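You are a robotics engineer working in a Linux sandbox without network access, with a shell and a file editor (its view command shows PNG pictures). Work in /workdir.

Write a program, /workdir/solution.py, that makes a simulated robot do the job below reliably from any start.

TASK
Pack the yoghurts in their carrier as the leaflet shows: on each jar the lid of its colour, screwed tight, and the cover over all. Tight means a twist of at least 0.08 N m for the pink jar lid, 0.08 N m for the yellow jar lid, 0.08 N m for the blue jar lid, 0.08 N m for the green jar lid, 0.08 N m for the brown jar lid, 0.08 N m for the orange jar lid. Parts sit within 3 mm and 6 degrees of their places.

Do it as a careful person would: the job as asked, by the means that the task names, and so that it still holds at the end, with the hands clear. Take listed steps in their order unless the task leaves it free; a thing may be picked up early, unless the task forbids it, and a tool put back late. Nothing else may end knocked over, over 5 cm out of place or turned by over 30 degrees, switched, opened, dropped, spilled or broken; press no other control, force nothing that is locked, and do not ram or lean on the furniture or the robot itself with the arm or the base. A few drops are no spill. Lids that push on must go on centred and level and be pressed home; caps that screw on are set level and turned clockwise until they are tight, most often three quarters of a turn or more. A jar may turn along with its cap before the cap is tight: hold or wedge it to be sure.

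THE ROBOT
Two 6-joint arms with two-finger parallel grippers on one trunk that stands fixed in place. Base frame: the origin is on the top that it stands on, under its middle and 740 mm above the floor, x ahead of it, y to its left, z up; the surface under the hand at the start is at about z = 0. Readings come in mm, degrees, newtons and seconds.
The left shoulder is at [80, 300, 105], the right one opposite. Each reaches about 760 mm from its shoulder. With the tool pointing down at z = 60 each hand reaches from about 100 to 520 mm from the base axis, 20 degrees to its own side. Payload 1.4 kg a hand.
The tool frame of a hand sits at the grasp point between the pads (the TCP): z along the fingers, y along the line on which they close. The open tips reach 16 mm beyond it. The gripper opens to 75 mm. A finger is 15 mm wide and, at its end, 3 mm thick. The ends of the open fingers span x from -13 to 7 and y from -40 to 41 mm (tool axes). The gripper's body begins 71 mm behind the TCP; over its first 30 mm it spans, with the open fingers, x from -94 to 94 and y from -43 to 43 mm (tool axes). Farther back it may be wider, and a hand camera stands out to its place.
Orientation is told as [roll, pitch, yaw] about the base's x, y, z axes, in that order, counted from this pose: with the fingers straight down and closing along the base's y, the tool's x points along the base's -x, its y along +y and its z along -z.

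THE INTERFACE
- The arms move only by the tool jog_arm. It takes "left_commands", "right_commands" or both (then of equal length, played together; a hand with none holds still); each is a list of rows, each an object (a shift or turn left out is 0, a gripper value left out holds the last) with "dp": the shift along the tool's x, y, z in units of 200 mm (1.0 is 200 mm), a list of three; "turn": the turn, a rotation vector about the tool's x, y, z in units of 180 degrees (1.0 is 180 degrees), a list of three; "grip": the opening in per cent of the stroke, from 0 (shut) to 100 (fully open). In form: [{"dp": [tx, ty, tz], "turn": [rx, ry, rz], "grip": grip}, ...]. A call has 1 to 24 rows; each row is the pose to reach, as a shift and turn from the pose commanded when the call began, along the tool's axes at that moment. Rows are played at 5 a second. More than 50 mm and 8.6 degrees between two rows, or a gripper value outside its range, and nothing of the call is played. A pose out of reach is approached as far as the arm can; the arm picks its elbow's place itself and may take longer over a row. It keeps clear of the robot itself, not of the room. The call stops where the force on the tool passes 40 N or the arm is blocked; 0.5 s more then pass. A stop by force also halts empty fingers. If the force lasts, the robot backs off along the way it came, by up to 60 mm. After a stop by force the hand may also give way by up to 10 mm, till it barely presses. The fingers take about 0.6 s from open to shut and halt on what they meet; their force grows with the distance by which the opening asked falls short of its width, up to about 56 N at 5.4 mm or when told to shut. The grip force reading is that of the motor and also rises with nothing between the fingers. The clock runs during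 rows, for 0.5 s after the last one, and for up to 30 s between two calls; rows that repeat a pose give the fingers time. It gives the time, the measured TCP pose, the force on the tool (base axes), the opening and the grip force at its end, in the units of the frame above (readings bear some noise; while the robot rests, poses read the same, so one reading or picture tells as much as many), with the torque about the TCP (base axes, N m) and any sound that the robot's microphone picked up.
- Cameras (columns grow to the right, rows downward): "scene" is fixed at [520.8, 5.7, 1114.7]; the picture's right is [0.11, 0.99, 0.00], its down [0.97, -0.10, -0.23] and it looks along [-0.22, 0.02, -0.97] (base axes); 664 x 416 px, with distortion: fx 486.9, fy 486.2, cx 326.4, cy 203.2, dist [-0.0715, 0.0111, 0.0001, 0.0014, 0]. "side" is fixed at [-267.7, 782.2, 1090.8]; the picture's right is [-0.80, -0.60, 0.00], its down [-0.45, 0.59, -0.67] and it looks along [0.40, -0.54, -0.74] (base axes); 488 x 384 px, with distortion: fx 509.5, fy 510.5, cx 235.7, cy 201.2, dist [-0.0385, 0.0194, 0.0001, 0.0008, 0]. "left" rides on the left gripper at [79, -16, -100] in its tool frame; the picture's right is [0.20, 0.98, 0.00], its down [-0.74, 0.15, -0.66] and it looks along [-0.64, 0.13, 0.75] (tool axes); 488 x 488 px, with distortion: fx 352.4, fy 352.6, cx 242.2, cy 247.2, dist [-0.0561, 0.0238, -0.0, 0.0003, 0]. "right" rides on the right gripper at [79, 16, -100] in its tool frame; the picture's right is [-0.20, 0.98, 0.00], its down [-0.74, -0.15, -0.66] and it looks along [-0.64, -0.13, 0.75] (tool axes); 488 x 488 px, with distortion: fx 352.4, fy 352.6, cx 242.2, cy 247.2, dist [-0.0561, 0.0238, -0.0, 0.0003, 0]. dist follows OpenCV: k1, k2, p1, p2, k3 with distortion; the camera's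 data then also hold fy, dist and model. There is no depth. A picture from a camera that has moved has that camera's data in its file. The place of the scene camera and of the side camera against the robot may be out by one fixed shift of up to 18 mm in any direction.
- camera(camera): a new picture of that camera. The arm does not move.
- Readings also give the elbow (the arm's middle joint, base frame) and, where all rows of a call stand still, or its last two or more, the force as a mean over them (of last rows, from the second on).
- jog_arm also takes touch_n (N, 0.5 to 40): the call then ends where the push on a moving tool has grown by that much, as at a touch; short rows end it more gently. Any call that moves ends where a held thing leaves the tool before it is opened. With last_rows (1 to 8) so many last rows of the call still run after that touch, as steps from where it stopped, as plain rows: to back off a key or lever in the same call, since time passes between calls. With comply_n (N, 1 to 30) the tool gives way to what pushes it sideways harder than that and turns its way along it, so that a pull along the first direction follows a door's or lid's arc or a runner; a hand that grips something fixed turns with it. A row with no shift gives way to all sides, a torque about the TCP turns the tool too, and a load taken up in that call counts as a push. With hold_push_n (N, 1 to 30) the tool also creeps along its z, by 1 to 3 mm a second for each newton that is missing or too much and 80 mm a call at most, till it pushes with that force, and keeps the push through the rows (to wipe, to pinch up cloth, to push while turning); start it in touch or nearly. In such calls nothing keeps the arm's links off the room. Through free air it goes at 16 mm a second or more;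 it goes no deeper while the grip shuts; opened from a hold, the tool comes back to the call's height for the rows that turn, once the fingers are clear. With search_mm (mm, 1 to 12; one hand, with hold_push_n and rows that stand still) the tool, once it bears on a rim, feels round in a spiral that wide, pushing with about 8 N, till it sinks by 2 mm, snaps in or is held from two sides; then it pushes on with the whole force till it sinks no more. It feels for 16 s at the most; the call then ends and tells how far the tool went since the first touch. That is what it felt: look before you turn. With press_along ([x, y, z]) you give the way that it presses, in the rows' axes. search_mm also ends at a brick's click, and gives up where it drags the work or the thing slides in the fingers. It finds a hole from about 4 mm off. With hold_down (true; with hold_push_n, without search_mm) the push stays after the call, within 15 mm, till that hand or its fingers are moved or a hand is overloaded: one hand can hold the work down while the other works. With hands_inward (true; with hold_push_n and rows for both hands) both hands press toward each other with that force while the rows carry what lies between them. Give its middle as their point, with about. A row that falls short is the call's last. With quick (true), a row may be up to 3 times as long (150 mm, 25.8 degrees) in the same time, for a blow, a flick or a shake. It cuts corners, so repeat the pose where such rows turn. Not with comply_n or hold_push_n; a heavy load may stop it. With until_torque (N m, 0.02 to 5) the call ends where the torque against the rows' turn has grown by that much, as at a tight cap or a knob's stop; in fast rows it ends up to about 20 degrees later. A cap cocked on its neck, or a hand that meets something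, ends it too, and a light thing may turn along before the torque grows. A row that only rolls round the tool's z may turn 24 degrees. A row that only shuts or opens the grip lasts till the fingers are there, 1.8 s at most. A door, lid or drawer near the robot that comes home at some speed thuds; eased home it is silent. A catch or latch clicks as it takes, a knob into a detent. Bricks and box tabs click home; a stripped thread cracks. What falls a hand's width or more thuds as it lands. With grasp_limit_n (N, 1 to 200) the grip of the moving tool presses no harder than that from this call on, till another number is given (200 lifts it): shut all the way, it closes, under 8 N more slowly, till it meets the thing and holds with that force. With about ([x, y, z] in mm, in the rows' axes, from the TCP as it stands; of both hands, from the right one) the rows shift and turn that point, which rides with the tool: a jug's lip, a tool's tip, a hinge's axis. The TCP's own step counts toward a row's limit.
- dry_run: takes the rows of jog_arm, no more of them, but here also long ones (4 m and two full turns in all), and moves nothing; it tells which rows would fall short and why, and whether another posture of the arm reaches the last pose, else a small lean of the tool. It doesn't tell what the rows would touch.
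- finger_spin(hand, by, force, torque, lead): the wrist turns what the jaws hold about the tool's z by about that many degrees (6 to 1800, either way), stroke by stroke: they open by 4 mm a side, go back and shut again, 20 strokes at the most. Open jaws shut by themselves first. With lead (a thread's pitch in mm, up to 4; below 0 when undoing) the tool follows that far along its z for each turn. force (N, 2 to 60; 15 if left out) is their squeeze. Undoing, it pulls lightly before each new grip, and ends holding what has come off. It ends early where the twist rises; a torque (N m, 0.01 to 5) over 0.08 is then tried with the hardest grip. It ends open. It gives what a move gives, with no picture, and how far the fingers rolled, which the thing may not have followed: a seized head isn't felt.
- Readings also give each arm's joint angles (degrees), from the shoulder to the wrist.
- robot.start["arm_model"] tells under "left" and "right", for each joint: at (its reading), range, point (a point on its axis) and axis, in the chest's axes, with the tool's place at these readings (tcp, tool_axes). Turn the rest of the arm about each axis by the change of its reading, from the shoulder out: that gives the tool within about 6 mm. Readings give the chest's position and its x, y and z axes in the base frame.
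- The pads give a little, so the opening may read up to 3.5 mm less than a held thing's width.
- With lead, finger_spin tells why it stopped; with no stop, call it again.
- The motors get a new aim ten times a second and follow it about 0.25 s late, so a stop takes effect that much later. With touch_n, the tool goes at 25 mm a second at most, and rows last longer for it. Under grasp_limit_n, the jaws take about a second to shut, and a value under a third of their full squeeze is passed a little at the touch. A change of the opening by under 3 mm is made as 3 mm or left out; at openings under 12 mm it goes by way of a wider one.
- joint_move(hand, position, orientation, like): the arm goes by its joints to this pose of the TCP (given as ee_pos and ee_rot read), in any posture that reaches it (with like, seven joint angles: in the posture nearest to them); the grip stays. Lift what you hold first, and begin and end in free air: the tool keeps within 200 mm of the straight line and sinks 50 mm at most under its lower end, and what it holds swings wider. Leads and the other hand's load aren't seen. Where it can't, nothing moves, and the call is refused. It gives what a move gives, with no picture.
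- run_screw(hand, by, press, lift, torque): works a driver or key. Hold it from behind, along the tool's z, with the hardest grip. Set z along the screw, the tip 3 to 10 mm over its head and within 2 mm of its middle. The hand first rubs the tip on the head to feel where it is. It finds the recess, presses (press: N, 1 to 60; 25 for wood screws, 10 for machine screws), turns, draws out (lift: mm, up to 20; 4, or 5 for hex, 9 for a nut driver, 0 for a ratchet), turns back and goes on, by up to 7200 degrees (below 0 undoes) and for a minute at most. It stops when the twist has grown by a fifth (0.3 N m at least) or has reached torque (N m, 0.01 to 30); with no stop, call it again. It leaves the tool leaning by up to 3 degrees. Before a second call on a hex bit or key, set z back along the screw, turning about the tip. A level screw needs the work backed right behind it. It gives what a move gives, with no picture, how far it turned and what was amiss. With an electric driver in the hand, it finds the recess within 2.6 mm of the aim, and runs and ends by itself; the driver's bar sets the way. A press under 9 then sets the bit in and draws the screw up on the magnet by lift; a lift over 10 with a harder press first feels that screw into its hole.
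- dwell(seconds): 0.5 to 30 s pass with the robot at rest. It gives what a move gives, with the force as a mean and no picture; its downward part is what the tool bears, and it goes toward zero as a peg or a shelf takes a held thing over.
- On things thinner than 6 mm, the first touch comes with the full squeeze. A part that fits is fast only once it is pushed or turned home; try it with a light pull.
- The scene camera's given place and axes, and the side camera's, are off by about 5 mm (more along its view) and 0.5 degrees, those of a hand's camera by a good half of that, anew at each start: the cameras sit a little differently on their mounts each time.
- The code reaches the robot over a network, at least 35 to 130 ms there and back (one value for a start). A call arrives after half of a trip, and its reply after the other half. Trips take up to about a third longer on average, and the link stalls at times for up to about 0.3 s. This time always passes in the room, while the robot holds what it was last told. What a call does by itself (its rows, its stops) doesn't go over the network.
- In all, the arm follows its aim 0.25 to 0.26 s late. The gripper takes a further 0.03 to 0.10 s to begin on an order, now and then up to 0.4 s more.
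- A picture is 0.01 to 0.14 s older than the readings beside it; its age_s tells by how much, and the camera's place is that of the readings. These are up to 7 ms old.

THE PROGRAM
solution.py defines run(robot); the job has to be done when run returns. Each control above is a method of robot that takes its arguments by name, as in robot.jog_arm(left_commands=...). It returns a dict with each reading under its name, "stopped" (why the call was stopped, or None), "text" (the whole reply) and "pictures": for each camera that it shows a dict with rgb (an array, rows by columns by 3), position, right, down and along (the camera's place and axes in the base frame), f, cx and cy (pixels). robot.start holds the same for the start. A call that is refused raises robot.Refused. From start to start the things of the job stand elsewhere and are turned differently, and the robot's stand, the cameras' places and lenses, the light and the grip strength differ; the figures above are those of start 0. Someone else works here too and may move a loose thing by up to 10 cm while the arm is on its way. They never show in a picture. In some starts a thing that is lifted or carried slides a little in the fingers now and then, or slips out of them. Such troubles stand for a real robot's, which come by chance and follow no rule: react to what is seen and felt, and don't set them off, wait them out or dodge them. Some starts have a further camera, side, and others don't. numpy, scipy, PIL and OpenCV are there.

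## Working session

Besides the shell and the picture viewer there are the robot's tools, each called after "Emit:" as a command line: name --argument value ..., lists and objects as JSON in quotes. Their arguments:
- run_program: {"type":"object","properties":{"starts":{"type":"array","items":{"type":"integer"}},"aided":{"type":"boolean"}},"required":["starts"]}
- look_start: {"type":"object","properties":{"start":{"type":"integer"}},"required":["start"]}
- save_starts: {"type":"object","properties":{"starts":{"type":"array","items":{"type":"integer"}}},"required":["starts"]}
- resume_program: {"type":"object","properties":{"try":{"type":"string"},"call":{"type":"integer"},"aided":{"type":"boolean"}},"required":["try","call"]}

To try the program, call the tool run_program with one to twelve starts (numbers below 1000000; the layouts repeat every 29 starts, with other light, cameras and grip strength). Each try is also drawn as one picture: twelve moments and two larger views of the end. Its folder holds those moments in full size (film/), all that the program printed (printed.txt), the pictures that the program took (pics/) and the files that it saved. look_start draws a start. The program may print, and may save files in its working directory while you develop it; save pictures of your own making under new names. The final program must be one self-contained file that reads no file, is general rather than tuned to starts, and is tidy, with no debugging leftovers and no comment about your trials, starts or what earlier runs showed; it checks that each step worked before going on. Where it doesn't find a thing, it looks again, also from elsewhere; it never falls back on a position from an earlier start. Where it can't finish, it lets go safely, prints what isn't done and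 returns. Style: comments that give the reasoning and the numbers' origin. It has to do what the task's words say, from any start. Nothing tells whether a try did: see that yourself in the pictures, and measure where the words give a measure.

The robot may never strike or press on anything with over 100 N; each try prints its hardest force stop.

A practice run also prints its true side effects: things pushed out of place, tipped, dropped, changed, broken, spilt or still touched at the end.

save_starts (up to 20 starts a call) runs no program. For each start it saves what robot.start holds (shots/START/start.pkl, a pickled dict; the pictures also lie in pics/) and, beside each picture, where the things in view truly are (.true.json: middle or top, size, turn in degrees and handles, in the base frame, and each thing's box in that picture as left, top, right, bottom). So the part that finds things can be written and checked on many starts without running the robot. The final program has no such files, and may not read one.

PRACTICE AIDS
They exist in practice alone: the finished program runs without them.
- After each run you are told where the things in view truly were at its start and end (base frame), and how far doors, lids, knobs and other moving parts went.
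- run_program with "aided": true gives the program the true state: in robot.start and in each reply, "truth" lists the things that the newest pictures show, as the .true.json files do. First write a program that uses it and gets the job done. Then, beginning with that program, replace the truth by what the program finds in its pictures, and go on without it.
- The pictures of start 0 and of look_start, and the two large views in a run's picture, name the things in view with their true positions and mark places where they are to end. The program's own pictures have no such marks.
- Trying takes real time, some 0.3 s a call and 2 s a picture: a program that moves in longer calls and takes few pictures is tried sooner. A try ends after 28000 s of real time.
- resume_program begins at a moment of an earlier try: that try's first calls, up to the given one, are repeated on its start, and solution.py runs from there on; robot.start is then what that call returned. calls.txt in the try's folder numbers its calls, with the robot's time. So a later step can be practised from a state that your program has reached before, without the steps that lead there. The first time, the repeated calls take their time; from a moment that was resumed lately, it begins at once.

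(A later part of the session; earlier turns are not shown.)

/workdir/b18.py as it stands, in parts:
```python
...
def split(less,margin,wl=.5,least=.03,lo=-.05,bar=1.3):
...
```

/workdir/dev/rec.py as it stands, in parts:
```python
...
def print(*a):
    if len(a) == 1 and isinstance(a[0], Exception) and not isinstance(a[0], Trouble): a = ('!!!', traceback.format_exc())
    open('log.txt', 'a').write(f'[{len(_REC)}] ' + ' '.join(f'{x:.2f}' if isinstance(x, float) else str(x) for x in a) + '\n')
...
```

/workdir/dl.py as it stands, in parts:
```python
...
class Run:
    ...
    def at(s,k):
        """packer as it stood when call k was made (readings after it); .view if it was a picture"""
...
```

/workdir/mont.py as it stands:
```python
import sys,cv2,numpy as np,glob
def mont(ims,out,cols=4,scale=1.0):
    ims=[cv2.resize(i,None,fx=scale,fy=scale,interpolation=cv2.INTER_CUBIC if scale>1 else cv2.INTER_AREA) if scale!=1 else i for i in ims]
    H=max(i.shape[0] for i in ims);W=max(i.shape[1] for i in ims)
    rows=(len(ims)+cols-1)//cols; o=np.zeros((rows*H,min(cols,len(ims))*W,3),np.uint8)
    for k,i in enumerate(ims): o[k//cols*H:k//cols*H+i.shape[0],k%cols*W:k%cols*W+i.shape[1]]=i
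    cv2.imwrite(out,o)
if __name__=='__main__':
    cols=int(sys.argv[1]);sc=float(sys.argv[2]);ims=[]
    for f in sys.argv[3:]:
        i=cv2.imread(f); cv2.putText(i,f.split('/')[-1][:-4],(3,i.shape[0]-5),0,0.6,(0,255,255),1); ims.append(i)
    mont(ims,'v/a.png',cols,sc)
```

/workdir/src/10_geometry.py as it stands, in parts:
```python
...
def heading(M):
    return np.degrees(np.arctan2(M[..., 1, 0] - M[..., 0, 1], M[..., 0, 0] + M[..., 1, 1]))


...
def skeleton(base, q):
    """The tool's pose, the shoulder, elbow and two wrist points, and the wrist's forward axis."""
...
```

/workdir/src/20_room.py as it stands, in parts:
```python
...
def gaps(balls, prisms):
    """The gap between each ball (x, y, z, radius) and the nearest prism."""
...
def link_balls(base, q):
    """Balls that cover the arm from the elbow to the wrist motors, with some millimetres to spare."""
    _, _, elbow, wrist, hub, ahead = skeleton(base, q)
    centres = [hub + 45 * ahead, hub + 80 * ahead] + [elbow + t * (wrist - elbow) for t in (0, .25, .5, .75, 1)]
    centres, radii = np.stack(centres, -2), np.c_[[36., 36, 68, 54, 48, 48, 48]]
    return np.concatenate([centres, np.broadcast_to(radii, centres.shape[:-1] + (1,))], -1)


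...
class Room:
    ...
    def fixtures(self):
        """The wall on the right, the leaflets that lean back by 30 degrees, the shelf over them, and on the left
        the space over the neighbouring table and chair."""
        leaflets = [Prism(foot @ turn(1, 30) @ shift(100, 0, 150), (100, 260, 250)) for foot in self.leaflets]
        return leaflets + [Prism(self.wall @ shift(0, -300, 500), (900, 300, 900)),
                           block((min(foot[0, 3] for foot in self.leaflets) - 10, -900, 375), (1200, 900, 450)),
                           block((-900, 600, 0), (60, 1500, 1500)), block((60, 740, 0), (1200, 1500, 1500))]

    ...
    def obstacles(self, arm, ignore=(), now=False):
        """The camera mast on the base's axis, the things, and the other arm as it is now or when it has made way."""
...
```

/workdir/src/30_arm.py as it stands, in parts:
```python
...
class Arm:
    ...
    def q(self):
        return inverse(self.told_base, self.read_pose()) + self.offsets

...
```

```bash
cd /workdir; cat > b25.py <<'E'
from dl import *
for name,ks in (('019_start28',(375,376,377,383,388,389,391)),('019_start23',(956,957,1041)),('019_start27',(466,477))):
    r=Run(name)
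    for k in ks:
        e=r.rec[k]; p=r.at(k); h='left' if e['kw'].get('left_commands') else 'right'; arm=[a for a in p.arms if a.name==h][0]; o=[a for a in p.arms if a is not arm][0]
        T,sh,el,wr,hub,ah=skeleton(arm.base,arm.q)
        print(name,k,e['tag'],h,'q',arm.q.round(),'tcp',T[:3,3].round(),'elbow',el.round(),'wrist',wr.round(),'hub',hub.round(),'ahead',ah.round(2),'other q',o.q.round())
        print('     wall',p.room.wall[:3,3].round(),round(heading(p.room.wall),1),'leaflets',[l[:2,3].round() for l in p.room.leaflets],'link gaps',gaps(link_balls(arm.base,arm.q),p.room.fixtures()+p.room.obstacles(arm,now=True)).round(),[l for l in e['reply']['text'].split('\n') if 'leant' in l])
E
python3 b25.py; sed -n '/^\[36[0-9]\]/,/^\[400\]/p' runs/019_start28/log.txt | cut -c1-200 | head -40
```

```text
019_start28 375 /pack/fetch right q [ 59. -15. 121.  77.  -8.  74.] tcp [ 197. -180.  123.] elbow [  21. -344.  361.] wrist [ 152. -129.  355.] hub [ 151. -131.  281.] ahead [ 0.52  0.85 -0.04] other q [ -6. -55. 118.  75.   4.   5.]
     wall [ 375. -450.    0.] 2.0 leaflets [array([ 603., -182.]), array([619., 258.])] link gaps [30. 30. 30. 30. 30. 30. 30.] []
019_start28 376 /pack/fetch/take right q [ 42. -30. 132.  71.   4.  83.] tcp [ 189. -214.  102.] elbow [ -36. -377.  335.] wrist [ 150. -207.  344.] hub [ 157. -201.  270.] ahead [0.73 0.67 0.12] other q [ -6. -55. 118.  75.   4.   5.]
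     wall [ 375. -450.    0.] 2.0 leaflets [array([ 603., -182.]), array([619., 258.])] link gaps [30. 30. 19. 30. 30. 30. 30.] ['the right forearm leant on something, up to 21 N']
019_start28 377 /pack/back_off right q [ 41. -30. 122.  81.   4.  84.] tcp [ 188. -218.  146.] elbow [ -36. -375.  336.] wrist [ 149. -212.  388.] hub [ 156. -206.  314.] ahead [0.74 0.66 0.12] other q [ -6. -55. 118.  75.   4.   5.]
     wall [ 375. -450.    0.] 2.0 leaflets [array([ 603., -182.]), array([619., 258.])] link gaps [30. 30. 21. 30. 30. 30. 30.] ['the right forearm leant on something, up to 6 N']
019_start28 383 /pack/fetch/take right q [ 22. -41. 141.  68.  18. 109.] tcp [ 196. -226.   87.] elbow [ -93. -359.  307.] wrist [ 140. -263.  323.] hub [ 154. -258.  251.] ahead [0.9  0.37 0.21] other q [ -6. -55. 118.  75.   4.   5.]
     wall [ 375. -450.    0.] 2.0 leaflets [array([ 603., -182.]), array([619., 258.])] link gaps [30. 30. 30. 30. 30. 30. 30.] ['the right forearm leant on something, up to 6 N']
019_start28 388 /pack/fetch/take right q [ 29. -38. 152.  50.  18. 102.] tcp [ 199. -206.   34.] elbow [ -76. -370.  316.] wrist [ 140. -250.  269.] hub [ 157. -240.  198.] ahead [0.84 0.47 0.26] other q [ -6. -55. 118.  75.   4.   5.]
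     wall [ 375. -450.    0.] 2.0 leaflets [array([ 603., -182.]), array([619., 258.])] link gaps [30. 30. 27. 30. 30. 30. 30.] ['the right forearm leant on something, up to 11 N']
019_start28 389 /pack/fetch/take right q [ 30. -38. 153.  50.  18. 102.] tcp [ 196. -205.   32.] elbow [ -75. -372.  316.] wrist [ 139. -248.  267.] hub [ 156. -239.  195.] ahead [0.84 0.48 0.25] other q [ -6. -55. 118.  75.   4.   5.]
     wall [ 375. -450.    0.] 2.0 leaflets [array([ 603., -182.]), array([619., 258.])] link gaps [30. 30. 26. 30. 30. 30. 30.] ['the right forearm leant on something, up to 8 N']
019_start28 391 /pack/fetch/take right q [ 23. -41. 142.  67.  19. 109.] tcp [ 193. -223.   81.] elbow [ -92. -361.  307.] wrist [ 139. -262.  317.] hub [ 153. -256.  245.] ahead [0.9  0.39 0.21] other q [ -6. -55. 118.  75.   4.   5.]
     wall [ 375. -450.    0.] 2.0 leaflets [array([ 603., -182.]), array([619., 258.])] link gaps [30. 30. 30. 30. 30. 30. 30.] ['the right forearm leant on something, up to 8 N']
019_start23 956 /pack/locate/find left q [  9.  44.  61.  81. -63.  64.] tcp [507. 206. 178.] elbow [262. 335. 297.] wrist [511. 375. 291.] hub [504. 374. 218.] ahead [ 0.98  0.16 -0.1 ] other q [  0. -55. 118.  76.   0.   0.]
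     wall [ 315. -504.    0.] 2.0 leaflets [array([ 549., -250.]), array([549., 190.])] link gaps [30. 30. 30. 30. 30. 30. 30.] ['the left forearm leant on something, up to 8 N']
019_start23 957 /pack/locate/find left q [ 11.  41.  62.  83. -50.  84.] tcp [508. 229. 165.] elbow [250. 338. 307.] wrist [498. 384. 313.] hub [491. 383. 239.] ahead [ 0.98  0.18 -0.09] other q [  0. -55. 118.  76.   0.   0.]
     wall [ 315. -504.    0.] 2.0 leaflets [array([ 549., -250.]), array([549., 190.])] link gaps [30. 30. 30. 30. 30. 30. 27.] ['the left forearm leant on something, up to 33 N']
019_start23 1041 /pack/locate/find left q [ 12.  38.  64.  75. -55.  73.] tcp [517. 239. 188.] elbow [240. 342. 315.] wrist [486. 396. 324.] hub [491. 397. 250.] ahead [0.97 0.21 0.07] other q [ -0. -55. 118.  75.   0.   1.]
     wall [ 315. -504.    0.] 2.0 leaflets [array([ 549., -250.]), array([549., 190.])] link gaps [30. 30. 30. 30. 30. 30. 25.] ['the left forearm leant on something, up to 15 N']
019_start27 466 /pack/fetch/take left q [-82.  31.  95.   8.  13. -20.] tcp [ 193. -212.   40.] elbow [ 89. 146. 329.] wrist [123. -84. 233.] hub [ 130. -136.  181.] ahead [ 0.1  -0.7   0.71] other q [ -1. -54. 118.  74.   1.   1.]
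     wall [ 376. -444.    0.] -1.0 leaflets [array([ 602., -168.]), array([602., 272.])] link gaps [30. 13. 30. 29. 23. 30. 30.] []
019_start27 477 /pack/fetch/take left q [-82.  31.  95.   8.  12. -20.] tcp [ 194. -213.   39.] elbow [ 90. 146. 329.] wrist [124. -85. 232.] hub [ 132. -137.  180.] ahead [ 0.1  -0.7   0.71] other q [ -1. -54. 118.  74.   1.   1.]
     wall [ 376. -444.    0.] -1.0 leaflets [array([ 602., -168.]), array([602., 272.])] link gaps [30. 13. 30. 29. 24. 30. 30.] []
[362]    stroke 15 turned 107.78 before 331.48  h -0.08 [-0.05, -0.01, 0.14] w 47.80
[367]    stroke 10 turned 17.05 before 439.26 stopped in row 4 ( h -0.23 [0.03, 0.06, -0.03] w 47.80
[368]    stroke 8 turned 2.11 before 456.30 stopped in row 3 ( h -0.18 [-0.03, 0.03, -0.08] w 47.80
[371] pack -> True true off seat [-1. -1.  0.] yaw -25 tilt 0
[371] pack ==== blue lid real 1332 cpu 83 mem 302
[375] locate -> 1 views blue lid [ 201. -202.   23.] tilt 25 err [-1. -2.  6.] truetilt 25
[376] take right pitch -30 h 12 askew 0
[377] !! the right forearm leant on something, up to 21 N
[377] !! stopped stopped in row 5 (right hand): the arm was blocked; the commanded pose is now the measured one
[377] the right arm was stopped: stopped in row 5 (right hand): the arm was blocked; the commanded pose is now the measured one
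[378] !! the right forearm leant on something, up to 6 N
[382] locate -> 1 views blue lid [ 201. -201.   22.] tilt 24 err [-1. -1.  5.] truetilt 25
[383] take right pitch -30 h 12 askew 0
[384] !! the right forearm leant on something, up to 6 N
[389] !! the right forearm leant on something, up to 11 N
[390] !! the right forearm leant on something, up to 8 N
[391] !! the right forearm leant on something, up to 8 N
[392] !! the right forearm leant on something, up to 8 N
[393] take -> w 48.0 pitch -28 h 11 grip [ 0.   0.2 12.8] blue lid [ 193. -218.   69.] tilt 20 err [-3. -1.  2.] truetilt 21
[395] look_at_work -> off seat [ 3.1 -5.7 38.2] tilt 1.5 yaw -30.0 grip [ 0.8  0.4 11.9] pitch -28 h 11 | true off seat [ 5. -5. 38.] yaw 0 tilt 1
[400] look_at_work -> off seat [ 1.5 -0.3 22.1] tilt 0.8 yaw -30.1 grip [ 0.6  0.5 11.5] pitch -28 h 10 | true off seat [ 2.  1. 23.] yaw 0 tilt 1
```

```bash
cd /workdir && ls && wc -l src/*.py && cat src/00_head.py src/10_geometry.py src/20_room.py
```

```text
__pycache__
a1.py
a10.py
a11.py
a12.py
a13.py
a14.py
a15.py
a16.py
a17.py
a18.py
a19.py
a2.py
a20.py
a21.py
a22.py
a23.py
a24.py
a3.py
a4.py
a5.py
a6.py
a7.py
a8.py
a9.py
b1.py
b10.py
b11.py
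b12.py
b13.py
b14.py
b15.py
b16.py
b17.py
b18.py
b19.py
b2.py
b20.py
b21.py
b22.py
b23.py
b24.py
b25.py
b3.py
b4.py
b5.py
b6.py
b7.py
b8.py
b9.py
build.sh
cal.pkl
col.pkl
cov.pkl
cov2.pkl
dev
dl.py
dryrows.pkl
ed.py
exp
h2.pkl
held13.pkl
heldset.py
hl.py
jars.pkl
jl.py
lib0.py
m200.png
m201.png
m202.png
m203.png
m204.png
m205.png
m206.png
m207.png
m208.png
m209.png
m210.png
m211.png
m212.png
m213.png
m214.png
m215.png
m216.png
m217.png
m218.png
m219.png
m220.png
mkcov.py
mkh2.py
mkheld.py
mkjars.py
mkposes.py
mkroutes.py
mock.py
mont.py
o1.txt
o2.txt
pics
poses.pkl
routes.pkl
runs
shots
solution.py
src
src_v1
start0
t1.py
t10.py
t11.py
t12.py
t13.py
t14.py
t15.py
t16.py
t2.py
t3.py
t4.py
t5.py
t6.py
t6b.py
t7.py
t8.py
t9.py
v
    12 src/00_head.py
   130 src/10_geometry.py
   277 src/20_room.py
   241 src/30_arm.py
   282 src/40_view.py
   141 src/45_carrier.py
   268 src/50_pots.py
   140 src/55_table.py
   245 src/60_plan.py
   172 src/70_look.py
   291 src/75_track.py
   426 src/80_pack.py
  2625 total
"""Packs six yoghurt jars into their carrier as the leaflet shows, screws each one's lid on and puts the cover over all.

The arms are soft and truly stand some millimetres and degrees off their readings, and the fixed cameras are too
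coarse for pockets with a millimetre of play. So the program goes by the hand cameras alone:

1. It calibrates both arms on the carrier, and looks the table over for the jars, the lids and the cover.
2. For each thing it plans a grasp from which the thing can be packed, if need be by way of stops on the table.
3. It looks again just before it grasps, sees how the thing sits in the fingers, and lines it up with its seat from
   a picture that shows both.
4. It checks each step by the opening, the height reached, the torque or a picture. After a setback it backs off,
   looks for whatever is in doubt, and plans anew.
"""
import collections
import itertools
import re

import cv2
import numpy as np
from scipy.optimize import least_squares
from scipy.spatial.transform import Rotation


# ---------------------------------------------------------------- geometry
# Lengths are mm and angles degrees throughout. A pose is a 4 x 4 matrix; most helpers also take stacks of them.

def rot(axis, degrees):
    angle = np.radians(np.asarray(degrees, float))
    i, j = (axis + 1) % 3, (axis + 2) % 3
    R = np.zeros(angle.shape + (3, 3))
    R[..., axis, axis] = 1
    R[..., i, i] = R[..., j, j] = np.cos(angle)
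    R[..., j, i] = np.sin(angle)
    R[..., i, j] = -np.sin(angle)
    return R


def pose(R=np.eye(3), p=(0, 0, 0)):
    R, p = np.asarray(R, float), np.asarray(p, float)
    M = np.zeros(np.broadcast_shapes(R.shape[:-2], p.shape[:-1]) + (4, 4))
    M[..., :3, :3], M[..., :3, 3], M[..., 3, 3] = R, p, 1
    return M


def shift(x=0, y=0, z=0):
    return pose(p=np.stack(np.broadcast_arrays(x, y, z), -1))


def turn(axis, degrees):
    return pose(rot(axis, degrees))


def inv(M):
    R = np.swapaxes(M[..., :3, :3], -1, -2)
    return pose(R, -(R @ M[..., :3, 3:])[..., 0])


def carry(M, points):
    """The points (n x 3) as the pose, or each of a stack of poses, places them."""
    return points @ np.swapaxes(M[..., :3, :3], -1, -2) + M[..., None, :3, 3]


def twist(x):
    """The pose of a shift x[:3] and a rotation vector x[3:]."""
    return pose(Rotation.from_rotvec(np.array(x[3:6]), degrees=True).as_matrix(), x[:3])


def untwist(M):
    return np.r_[M[:3, 3], Rotation.from_matrix(M[:3, :3]).as_rotvec(degrees=True)]


def norm(v):
    return np.linalg.norm(v, axis=-1)


def unit(v):
    return v / np.maximum(norm(v)[..., None], 1e-9)


def angle_between(a, b):
    return np.degrees(np.arccos(np.clip((unit(a) * unit(b)).sum(-1), -1, 1)))


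def tilt(M):
    return np.degrees(np.arccos(np.clip(M[..., 2, 2], -1, 1)))


def heading(M):
    return np.degrees(np.arctan2(M[..., 1, 0] - M[..., 0, 1], M[..., 0, 0] + M[..., 1, 1]))


def wrap(degrees, period):
    return (degrees + period / 2) % period - period / 2


def combinations(*values):
    """One flat array for each list of values, together running through all their combinations."""
    return [a.ravel() for a in np.meshgrid(*values, indexing='ij')]


# ---------------------------------------------------------------- the arms' kinematics
# Link lengths and ranges are those of robot.start["arm_model"]. The six joints are: base yaw, shoulder, elbow,
# wrist pitch, wrist yaw and roll.

DOWN = np.diag([-1., 1., -1.])                  # the tool's axes at roll = pitch = yaw = 0
UPPER_ARM, FOREARM, FOREARM_BEND, WRIST = 264., 252.25, 13.76, 74.
WRIST_TO_TCP = np.array([44., 0., 166.3])
JOINT_MIN = np.array([-148., -88., 2., -88., -88., -118.])
JOINT_MAX = np.array([148., 118., 175., 88., 88., 118.])


def skeleton(base, q):
    """The tool's pose, the shoulder, elbow and two wrist points, and the wrist's forward axis."""
    q = np.asarray(q, float)
    yaw = rot(2, q[..., 0])
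    shoulder = base + 20 * yaw[..., 0]
    elbow = shoulder + UPPER_ARM * (yaw @ rot(1, q[..., 1]))[..., 2]
    wrist = elbow + FOREARM * (yaw @ rot(1, q[..., 1] + q[..., 2] - FOREARM_BEND))[..., 2]
    pitched = yaw @ rot(1, q[..., 1] + q[..., 2] + q[..., 3] - 180)
    hub = wrist - WRIST * pitched[..., 2]
    R = pitched @ rot(0, q[..., 4]) @ rot(2, q[..., 5]) @ DOWN
    return pose(R, hub + R @ WRIST_TO_TCP), shoulder, elbow, wrist, hub, pitched[..., 0]


def forward(base, q):
    return skeleton(base, q)[0]


def inverse(base, M):
    """The joint angles, elbow up, for a tool pose; NaN where it is too far. Ranges are not checked."""
    hub = M[..., :3, 3] - M[..., :3, :3] @ WRIST_TO_TCP - base
    yaw = np.degrees(np.arctan2(hub[..., 1], hub[..., 0]))
    N = rot(2, -yaw) @ M[..., :3, :3] @ DOWN
    pitch = np.arctan2(N[..., 0, 2], N[..., 2, 2])
    lean = np.degrees(-np.arcsin(np.clip(N[..., 1, 2], -1, 1)))
    roll = np.degrees(np.arctan2(N[..., 1, 0], N[..., 1, 1]))
    out = np.hypot(hub[..., 0], hub[..., 1]) - 20 + WRIST * np.sin(pitch)
    up = hub[..., 2] + WRIST * np.cos(pitch)
    cosine = (out ** 2 + up ** 2 - UPPER_ARM ** 2 - FOREARM ** 2) / (2 * UPPER_ARM * FOREARM)
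    bend = np.arccos(np.where(abs(cosine) <= 1, cosine, np.nan))
    shoulder = np.degrees(np.arctan2(out, up) - np.arctan2(FOREARM * np.sin(bend), UPPER_ARM + FOREARM * np.cos(bend)))
    elbow = np.degrees(bend) + FOREARM_BEND
    return np.stack([yaw, shoulder, elbow, np.degrees(pitch) + 180 - shoulder - elbow, lean, roll], -1)


# ---------------------------------------------------------------- shapes and clearances

class Prism:
    """A box whose upright edges are rounded: jars, lids, carrier, cover and arm links all have this form."""

    def __init__(self, at, half, radius=0.):
        self.at, self.half, self.radius = at, np.asarray(half, float), radius

    def distance(self, points):
        local = abs((points - self.at[:3, 3]) @ self.at[:3, :3]) - self.half
        x, y, z = local[..., 0] + self.radius, local[..., 1] + self.radius, local[..., 2]
        across = np.hypot(np.maximum(x, 0), np.maximum(y, 0)) + np.minimum(np.maximum(x, y), 0) - self.radius
        return np.hypot(np.maximum(across, 0), np.maximum(z, 0)) + np.minimum(np.maximum(across, z), 0)

    def bounds(self):
        reach = abs(self.at[:3, :3]) @ (self.half - [self.radius, self.radius, 0])
        reach += self.radius * np.hypot(self.at[:3, 0], self.at[:3, 1])
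        return self.at[:3, 3] - reach, self.at[:3, 3] + reach


def block(low, high):
    low, high = np.asarray(low, float), np.asarray(high, float)
    return Prism(pose(p=(low + high) / 2), (high - low) / 2)


def rod(a, b, radius):
    z = unit(b - a)
    x = unit(np.cross(z, np.eye(3)[np.argmin(abs(z))]))
    return Prism(pose(np.c_[x, np.cross(z, x), z], (a + b) / 2), (radius, radius, norm(b - a) / 2 + radius), radius)


AMPLE = 30.                                     # a gap wider than this is of no further interest


def gaps(balls, prisms):
    """The gap between each ball (x, y, z, radius) and the nearest prism."""
    flat = balls.reshape(-1, 4)
    x, y, z, radius = np.ascontiguousarray(flat.T)
    reach, gap = radius + AMPLE, np.full(len(flat), AMPLE)
    under = z - reach
    for prism in prisms:
        low, high = prism.bounds()
        near = np.flatnonzero(under < high[2])
        for values, axis in (y, 1), (x, 0), (z, 2):
            v, r = values[near], reach[near]
            near = near[(v + r > low[axis]) & (v - r < high[axis])]
        gap[near] = np.minimum(gap[near], prism.distance(flat[near, :3]) - radius[near])
    return gap.reshape(balls.shape[:-1])


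# A finger's cross sections in the tool frame, measured in hand-camera pictures: z, least x, thickness. The other
# edge runs straight at x = 7.
FINGER = np.array([[16, -4, 2.5], [14, -5, 3], [0, -18, 8], [-22, -36, 14.5], [-42, -55, 19.5], [-58, -88, 26]])
FINGER_EDGE = 7.
FULL_OPENING = 75.


def hand_balls(side, opening):
    """Balls that cover the hand, in the tool frame. The first ten are the finger tips."""
    balls = []
    for z, count in (14, 2), (6, 3), (-5, 3), (-19, 3), (-35, 4), (-53, 4):
        least, thickness = (np.interp(-z, -FINGER[:, 0], FINGER[:, k]) for k in (1, 2))
        r = max(thickness / 2, 2)
        balls += [(x, sign * (opening / 2 + r), z, r)
                  for x in np.linspace(least + r, FINGER_EDGE - r, count) for sign in (-1, 1)]
    balls += [(x, y, -83, 16) for x in (-81, -56, -31, -5) for y in (-30, 0, 30)]         # the fingers' rail
    balls += [(-44, 0, z, 34) for z in (-115, -150, -185)]                                # gripper and roll motors
    balls += [(95, -18 * side, -113, 20), (60, -12 * side, -122, 14), (20, -6 * side, -122, 14)]    # camera, stalk
    return np.array(balls, float)


TIPS = slice(0, 10)


def place_balls(M, balls):
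    centres = carry(M, balls[:, :3])
    return np.concatenate([centres, np.broadcast_to(balls[:, 3:], centres.shape[:-1] + (1,))], -1)


def link_balls(base, q):
    """Balls that cover the arm from the elbow to the wrist motors, with some millimetres to spare."""
    _, _, elbow, wrist, hub, ahead = skeleton(base, q)
    centres = [hub + 45 * ahead, hub + 80 * ahead] + [elbow + t * (wrist - elbow) for t in (0, .25, .5, .75, 1)]
    centres, radii = np.stack(centres, -2), np.c_[[36., 36, 68, 54, 48, 48, 48]]
    return np.concatenate([centres, np.broadcast_to(radii, centres.shape[:-1] + (1,))], -1)


# The things of the job, as measured in pictures. Each pose lies in the middle of the thing's bounding box, with z up
# when it stands upright.
JAR_HALF = np.array([25., 25., 37.5])
LID_RADIUS, LID_HALF = 24., 8.
CARRIER_HALF = np.array([118., 82., 18.])
COVER_HALF = np.array([116., 80., 44.])
BOARD_HALF = np.array([170., 400., 6.])
COVER_BODY, COVER_BAR = Prism(shift(z=-11), (115.8, 79.8, 33)), Prism(shift(z=34), (29.6, 8.2, 10))
SHAPES = {'jar': [Prism(shift(z=-7.5), (25, 25, 30), 8), Prism(shift(z=29), (21, 21, 8.5), 21)],
          'lid': [Prism(pose(), (LID_RADIUS, LID_RADIUS, LID_HALF), LID_RADIUS)],
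          'carrier': [Prism(pose(), CARRIER_HALF)], 'cover': [COVER_BODY, COVER_BAR]}
PERIODS = {'jar': 90, 'lid': 15, 'carrier': 180, 'cover': 180}      # turns after which each is alike; any, for a lid


def ball_grid(radius, *values):
    centres = np.array(combinations(*values), float).T
    return np.c_[centres, np.full(len(centres), radius)]


BALLS = {'jar': ball_grid(16, (-12, 12), (-12, 12), (-24, 0, 22)), 'lid': ball_grid(10, (-12, 0, 12), (-12, 0, 12), [0]),
         'cover': np.r_[ball_grid(12, np.linspace(-106, 106, 9), (-70, 70), [-34]),
                        ball_grid(12, (-106, 106), (-42, -14, 14, 42), [-34]),
                        ball_grid(12, (-106, 0, 106), (-70, 0, 70), [12])]}


class Thing:
    def __init__(self, kind, colour=None):
        self.kind, self.colour = kind, colour
        self.name = f'{colour} {kind}' if colour else kind
        self.at = None                          # its pose, while that is known and no hand holds it
        self.seat = None                        # its pose in the carrier's frame, once it is packed
        self.turned, self.tight = 0., False     # for a lid on its jar
        self.doubted, self.doubts = False, 0
        self.evidence = 0.                      # how sure it is that a jar's mouth is at its +z end
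        self.misses = 0                         # how often it has failed to go in since it was taken

    @property
    def done(self):
        return self.tight if self.kind == 'lid' else self.seat is not None

    def doubt(self):
        """Marks it for a fresh look. If two of those found it where it was, it is just hard to see."""
        if self.doubts < 2:
            self.doubted, self.doubts = True, self.doubts + 1

    def prisms(self, at=None, less=0.):
        at = self.at if at is None else at
        return [Prism(at @ part.at, part.half - less, max(part.radius - less, 0)) for part in SHAPES[self.kind]]

    def alike(self, at, before):
        """Of the poses in which the thing looks as at the first, the one turned most like the second."""
        angle = heading(inv(at) @ before)
        return at @ turn(2, angle if self.kind == 'lid' else angle - wrap(angle, PERIODS[self.kind]))

    def side_held(self, grip):
        """The normal of the side that is most like the closing line; grip is the thing's pose in the tool frame."""
        normal = unit(grip[1, :3] * (1, 1, 0))
        return normal if self.kind == 'lid' else np.sign(normal) * (np.arange(3) == np.argmax(abs(normal)))

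    def askew(self, grip):
        return angle_between(self.side_held(grip), grip[1, :3])

    def squared(self, grip):
        """The nearest pose in the hand in which the pads lie flat on the thing's sides."""
        axis = unit(np.cross(self.side_held(grip), grip[1, :3]))
        return shift(y=-grip[1, 3]) @ grip @ twist(np.r_[0, 0, 0, self.askew(grip) * axis])


class Room:
    """What the arms must keep clear of."""

    def __init__(self):
        self.things, self.arms = [], []
        self.board = None
        self.wall = shift(y=-440)               # until they are seen, these are taken to be rather near
        self.leaflets = [shift(540, y) for y in (-230, 230)]

    def floors(self):
        if self.board is None:
            return [block((-500, -900, -300), (1200, 900, 2 * BOARD_HALF[2]))]
        return [block((-500, -900, -300), (1200, 900, 0)), Prism(self.board, BOARD_HALF)]

    def floor_under(self, places):
        """The floor's height under each place, and how far it is from there to the board's rim."""
        inside = (BOARD_HALF[:2] - abs(carry(inv(self.board), places)[:, :2])).min(1)
        return 2 * BOARD_HALF[2] * (inside > 0), abs(inside)

    def fixtures(self):
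        """The wall on the right, the leaflets that lean back by 30 degrees, the shelf over them, and on the left
        the space over the neighbouring table and chair."""
        leaflets = [Prism(foot @ turn(1, 30) @ shift(100, 0, 150), (100, 260, 250)) for foot in self.leaflets]
        return leaflets + [Prism(self.wall @ shift(0, -300, 500), (900, 300, 900)),
                           block((min(foot[0, 3] for foot in self.leaflets) - 10, -900, 375), (1200, 900, 450)),
                           block((-900, 600, 0), (60, 1500, 1500)), block((60, 740, 0), (1200, 1500, 1500))]

    def on_table(self, places):
        """Which places lie over the table and far enough from the wall and the leaflets to be a thing's middle."""
        free = gaps(np.c_[places, places[:, 2] / 5], self.fixtures()) > 6
        return free & (places[:, 0] > -60) & (places[:, 1] < 520)

    def obstacles(self, arm, ignore=(), now=False):
        """The camera mast on the base's axis, the things, and the other arm as it is now or when it has made way."""
        prisms = [Prism(shift(0, 0, 30), (50, 50, 30), 50), block((-300, -35, 0), (35, 35, 1500))]
        prisms += [p for thing in self.things if thing.at is not None and thing not in ignore for p in thing.prisms()]
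        for other in self.arms:
            for q in [] if other is arm else [other.q] if now else other.idle_postures():
                prisms += other.prisms(q) + (other.load_prisms(q) if other.held not in ignore else [])
        return prisms

    def clearance(self, arm, q, opening, load=None, ignore=(), grasping=False, now=False):
        """The narrowest gap round the arm and its load at each row of joint angles; negative if out of range.

        When grasping, the tips have to come close to the floor, and may even brush it."""
        q = np.asarray(q, float)
        flat = q.reshape(-1, 6)
        result = np.full(len(flat), -AMPLE)
        hand = hand_balls(arm.side, opening)
        balls = hand if load is None else np.r_[hand, load]
        obstacles, allowed = self.fixtures() + self.obstacles(arm, ignore, now), np.flatnonzero(arm.slack(flat) > 0)
        for part in np.array_split(allowed, 1 + len(allowed) // 4000) if len(allowed) else ():
            tool, shoulder, elbow = skeleton(arm.base, flat[part])[:3]
            placed = place_balls(tool, balls)
            floor = gaps(placed, self.floors())
            if grasping:
                floor[:, TIPS] = 2.5 * (floor[:, TIPS] + 3.2)
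            upper = unit(elbow - shoulder)[:, None]
            offset = placed[..., :3] - shoulder[:, None]
            along = np.clip((offset * upper).sum(-1, keepdims=True), 0, UPPER_ARM)
            own = norm(offset - along * upper) - placed[..., 3] - np.interp(along[..., 0], (0, 60), (52, 42))
            gap = np.minimum(np.minimum(floor, own), gaps(placed, obstacles + arm.pedestal())).min(1)
            result[part] = np.minimum(gap, gaps(link_balls(arm.base, flat[part]), obstacles + self.floors()).min(1))
        return result.reshape(q.shape[:-1])


def crowding(gap, wanted):
    """A cost that grows as a gap gets narrower than wanted."""
    return np.maximum(1 - gap / wanted, 0) ** 2


SAFE_HEIGHT = 104.                              # just over whatever may stand on the board unseen


def altitude(arm, q, load=None):
    """The height of the lowest part of the hand and its load."""
    balls = hand_balls(arm.side, FULL_OPENING)
    balls = balls if load is None else np.r_[balls, load]
    return (arm.forward(q)[..., 2, :] @ np.c_[balls[:, :3], np.ones(len(balls))].T - balls[:, 3]).min(-1)


def raised(q, degrees):
    """Leaning the upper arm back lifts the hand and tips it outward."""
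    return q + np.outer(degrees, [0, -1, 0, .5, 0, 0])


def route(room, arm, goal, opening):
    """Corners of a path in joint space from where the arm is to the goal, or None.

    The arm sags and swings by up to a centimetre, so the path keeps that far from everything, except near an end
    that is itself closer."""
    start, load = arm.clamp(arm.q), arm.load()
    ends = room.clearance(arm, np.array([start, goal]), opening, load, now=True)

    def costs(paths):
        lengths = norm(np.diff(paths, axis=1) * [8, 7, 6, 4, 3, 2])          # about the mm that each degree sweeps
        steps = np.linspace(0, 1, int(np.clip(lengths.max() / 22, 4, 36)))
        q = (paths[:, :-1, None] + steps[:, None] * np.diff(paths, axis=1)[:, :, None]).reshape(len(paths), -1, 6)
        gone = ((np.cumsum(lengths, 1) - lengths)[..., None] + steps * lengths[..., None]).reshape(len(paths), -1)
        total = lengths.sum(1)
        needed = np.minimum(12, np.minimum(ends[0] - 3 + .1 * gone, ends[1] - 3 + .1 * (total[:, None] - gone)))
        gap = room.clearance(arm, q, opening, load, now=True)
        risk = 3 * crowding(gap, 25) + np.clip((SAFE_HEIGHT + 10 - altitude(arm, q, load)) / 8, 0, 5)
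        cost = total + (risk * np.repeat(lengths, len(steps), 1)).sum(1) / len(steps)
        return np.where((gap >= needed).all(1), cost, np.inf)

    first, second = combinations([0, 5, 10, 17, 26], [0, 5, 10, 17, 26])
    corners = np.stack([raised(start, first), raised(goal, second)], 1)
    random = np.random.default_rng(int(10 * arm.link.readings['time']))
    for spread in 0, 1, 1, 1, 2, 2, 2, 3, 3, 3:
        if spread:                              # round the mast, the base has to turn before or after the rest
            mix = random.uniform(0, [1, .5, .5, .5, .5, .5], (60, 2, 6)) ** 2
            corners = np.stack([start, goal]) + mix * np.stack([goal - start, start - goal])
            corners += spread * random.normal([0, -8, -2, 4, 0, 0], [5, 6, 8, 8, 8, 12], (60, 2, 6))
        paths = np.concatenate([np.tile(start, (len(corners), 1, 1)), arm.clamp(corners),
                                np.tile(goal, (len(corners), 1, 1))], 1)
        cost = costs(paths)
        if np.isfinite(cost.min()):
            return paths[np.argmin(cost)]
    return None
```

```bash
cd /workdir && cat src/30_arm.py
```

```text
# ---------------------------------------------------------------- driving an arm

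PARKED = np.array([0., -55., 118., 75., 0., 0.])                # folded back over the arm's own base


class Trouble(Exception):
    """A step did not go as planned."""


def rocking(degrees):
    """Offsets from the aim for all joints. Each lasts two rows, as the motors follow a quarter second late."""
    return np.outer(np.repeat(degrees, 2), [.7, 1, 1, 1, 1, 1])


class Link:
    """The robot and its latest readings."""

    def __init__(self, robot):
        self.robot, self.readings = robot, dict(robot.start)

    def call(self, control, **arguments):
        try:
            reply = getattr(self.robot, control)(**arguments)
        except self.robot.Refused as refusal:
            raise Trouble(f'{control} was refused: {refusal}')
        self.readings.update(reply)
        return reply


class Arm:
    """One arm. Its true joint angles q are the read ones plus offsets, and its true base lies a little off the told
    one. Both are found by looking at the carrier."""

    def __init__(self, link, name):
        self.link, self.name, self.side = link, name, 1 if name == 'left' else -1
        self.base = self.told_base = np.array([60., 300. * self.side, 105.])
        self.offsets = np.zeros(6)
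        self.mount = np.zeros(6)                # how the camera truly sits, against its told place in the tool frame
        self.white = np.zeros(3)                # the log of the colour in which that camera shows white
        self.aim = self.read_pose()             # the pose commanded last; rows count from it
        self.aim_known = False
        self.first_q = self.q
        self.landmark = None                    # the carrier's pose as this arm's camera has been finding it
        self.held, self.grip = None, None       # the thing in the hand, and its pose in the tool frame

    def reading(self, key):
        return self.link.readings[f'{self.name}_{key}']

    def read_pose(self):
        return pose(Rotation.from_euler('xyz', self.reading('ee_rot'), degrees=True).as_matrix() @ DOWN,
                    self.reading('ee_pos'))

    @property
    def q(self):
        return inverse(self.told_base, self.read_pose()) + self.offsets

    @property
    def tool(self):
        return self.forward(self.q)

    @property
    def width(self):
        return self.reading('gripper_width')

    def forward(self, q):
        return forward(self.base, q)

    def solve(self, M):
        return inverse(self.base, M)

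    def limits(self):
        """The ranges, less two degrees, as both the readings and the true angles have to keep to them."""
        low, high = JOINT_MIN + np.maximum(self.offsets, 0) + 2, JOINT_MAX + np.minimum(self.offsets, 0) - 2
        low[2] = FOREARM_BEND + 16              # a nearly straight elbow could tip over
        return low, high

    def clamp(self, q):
        low, high = self.limits()
        return np.clip(q, low + .1, high - .1)

    def slack(self, q):
        """Degrees left to the nearest end of a range; negative where there is no solution."""
        low, high = self.limits()
        return np.nan_to_num(np.minimum(q - low, high - q).min(-1), nan=-1)

    def pedestal(self):
        x, y, _ = self.base
        return [Prism(shift(x, y, 82), (48, 48, 82), 48), block((x - 46, y - 110, 0), (x + 46, y + 110, 20))]

    def load(self):
        """Balls round what the hand holds, in the tool frame."""
        return place_balls(self.grip, BALLS[self.held.kind]) if self.held else None

    @property
    def parked(self):
        return abs(self.q - PARKED).max() < 6

    @property
    def holds_squarely(self):
        """The pads give, so that a held thing reads up to 3.5 mm narrower than it is."""
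        half = COVER_BAR.half if self.has_cover else SHAPES[self.held.kind][0].half
        return -4.5 < self.width - 2 * half[np.argmax(abs(self.held.side_held(self.grip)))] < 2.5

    @property
    def has_cover(self):
        return self.held is not None and self.held.kind == 'cover'

    def idle_postures(self):
        """Where the arm is while the other one works. With the cover it stays to be looked at, and then sinks."""
        if not self.has_cover:
            return [PARKED]
        return [q for q in self.solve(shift(z=[0, -40, -80]) @ self.tool) if np.isfinite(q).all()]

    def trunk(self, q):
        _, shoulder, elbow, wrist, _, _ = skeleton(self.base, q)
        return self.pedestal() + [rod(shoulder, elbow, 45), rod(elbow, wrist, 45)]

    def prisms(self, q):
        tool, _, _, _, hub, ahead = skeleton(self.base, q)
        hand = [rod(hub, hub + 75 * ahead, 38), Prism(tool @ shift(5, 0, -145), (105, 60, 85), 30),
                Prism(tool @ shift(-22, 0, -22), (34, self.width / 2 + 20, 40), 10)]
        return self.trunk(q) + hand

    def load_prisms(self, q):
        return self.held.prisms(self.forward(q) @ self.grip) if self.held else []

    def commands(self, q, opening):
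        steps = [untwist(step) for step in inv(self.aim) @ forward(self.told_base, q - self.offsets)]
        grip = {} if opening is None else {'grip': 100 * opening / FULL_OPENING}
        return {f'{self.name}_commands': [{'dp': (step[:3] / 200).tolist(), 'turn': (step[3:] / 180).tolist(), **grip}
                                          for step in steps]}

    def would_go(self, poses, opening):
        """The robot keeps a margin round itself that only it knows exactly. The rows that lead up to the poses,
        by way of a straighter elbow, don't count."""
        q = self.solve(poses)
        lead = np.linspace(self.q_aim, self.clamp(q[0] - [0, 0, 20, 0, 0, 0]), 10)
        text = self.link.call('dry_run', **self.commands(np.r_[lead, q], opening))['text']
        short = re.search(r'fall short: row [\d, ]*?(\d+) \(', text)
        return not short or int(short[1]) <= len(lead)

    def play(self, q, opening=None, **options):
        """Plays rows given as true joint angles, and tells why they were stopped, if they were."""
        for part in np.array_split(q, -(-len(q) // 24)):
            reply = self.link.call('jog_arm', **self.commands(part, opening), **options)
            self.aim = forward(self.told_base, part[-1] - self.offsets)
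            stopped = reply['stopped'] or ('a row fell short' if 'out of reach' in reply['text'] else None)
            if stopped:
                self.aim, self.aim_known = self.read_pose(), False
                return stopped
        return None

    @property
    def q_aim(self):
        return inverse(self.told_base, self.aim) + self.offsets

    def rows_along(self, corners, step):
        """Rows along a path in joint space, within a row's limits, starting and ending gently."""
        fine = np.concatenate([np.linspace(a, b, 40) for a, b in zip(corners[:-1], corners[1:])])
        tools = self.forward(fine)
        moves = inv(tools[:-1]) @ tools[1:]
        turns = np.degrees(np.arccos(np.clip((np.trace(moves, axis1=1, axis2=2) - 2) / 2, -1, 1)))
        gone = np.r_[0, np.cumsum(np.maximum(norm(moves[:, :3, 3]) / step, turns / 7.5) + 1e-9)]
        count = int(np.ceil(gone[-1]))
        shares = np.cumsum([.5] + [1] * (count - 1) + [.5])
        return np.stack([np.interp(shares / shares[-1] * gone[-1], gone, joint) for joint in fine.T], 1)

    def follow_rows(self, q, opening=None):
        stopped = self.play(q, opening)
        if stopped:
            raise Trouble(f'the {self.name} arm was stopped: {stopped}')

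    def follow(self, corners, step=40., opening=None):
        self.follow_rows(self.rows_along([self.q_aim, *corners], step), opening)

    def straight(self, M, step=15.):
        """Moves the aim along a straight line to a pose."""
        start = self.forward(self.q_aim)
        way = untwist(inv(start) @ M)
        q = self.solve(np.array([start @ twist(way * t) for t in np.linspace(0, 1, 7)[1:]]))
        if np.isnan(q).any():
            raise Trouble(f'a straight move is out of the {self.name} arm\'s reach')
        self.follow(self.clamp(q), step)

    def nudge(self, x=0, y=0, z=0, step=15.):
        self.straight(shift(x, y, z) @ self.forward(self.q_aim), step)

    def aim_for(self, M):
        """The joint angles to aim at for the tool to get to a pose, given how far the soft arm is off its aim."""
        q = self.solve(M)
        if np.isnan(q).any():
            raise Trouble(f'a pose is out of the {self.name} arm\'s reach')
        return self.clamp(q + self.q_aim - self.q)

    def miss(self, M):
        return norm(self.tool[:3, 3] - M[:3, 3])

    def steer(self, M, tolerance=2.):
        """Takes the tool straight to a pose. Friction leaves it up to 5 mm off; more means that it met something."""
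        for _ in range(3):
            self.straight(self.forward(self.aim_for(M)))
            if self.miss(M) > 9:
                raise Trouble(f'the {self.name} hand met something on its way')
            if self.miss(M) < tolerance:
                return

    def settle(self, M):
        """Takes the tool to a pose close by within a millimetre. The joints stick within half a degree of their
        aim, so they are rocked by a little more than that, and then ever less."""
        if self.miss(M) > 9 or norm(untwist(inv(self.tool) @ M)[3:]) > 4:
            self.steer(M, 9)
        for _ in range(3):
            self.follow_rows(self.aim_for(M) + rocking([.85, -.72, .6, -.5, .4, -.3, 0]))
            if self.miss(M) < 1:
                return

    def glide(self, poses):
        """Takes the settled tool slowly through poses close by. Rocked by as much as they stick, the joints don't lag."""
        corners = np.array([self.q_aim] + [self.aim_for(M) for M in poses])
        rows = np.stack([np.interp(np.arange(1, 25), np.linspace(0, 22, len(corners)), joint) for joint in corners.T], 1)
        self.follow_rows(rows + rocking([*np.resize([.55, -.55], 11), 0]))

    def set_opening(self, opening, **options):
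        stopped = self.link.call('jog_arm', **{f'{self.name}_commands': [{'grip': 100 * opening / FULL_OPENING}] * 2},
                                 **options)['stopped']
        if stopped:
            self.aim, self.aim_known = self.read_pose(), False

    def find_aim(self):
        """Rows count from the commanded pose, which no reading tells after a stop. In free air a move by the
        joints, which takes an absolute pose, makes it known again."""
        if not self.aim_known:
            here = self.read_pose()
            angles = Rotation.from_matrix(here[:3, :3] @ DOWN).as_euler('xyz', degrees=True)
            try:
                self.link.call('joint_move', hand=self.name, position=here[:3, 3].tolist(), orientation=angles.tolist())
            except Trouble:
                return
            self.aim, self.aim_known = here, True
```

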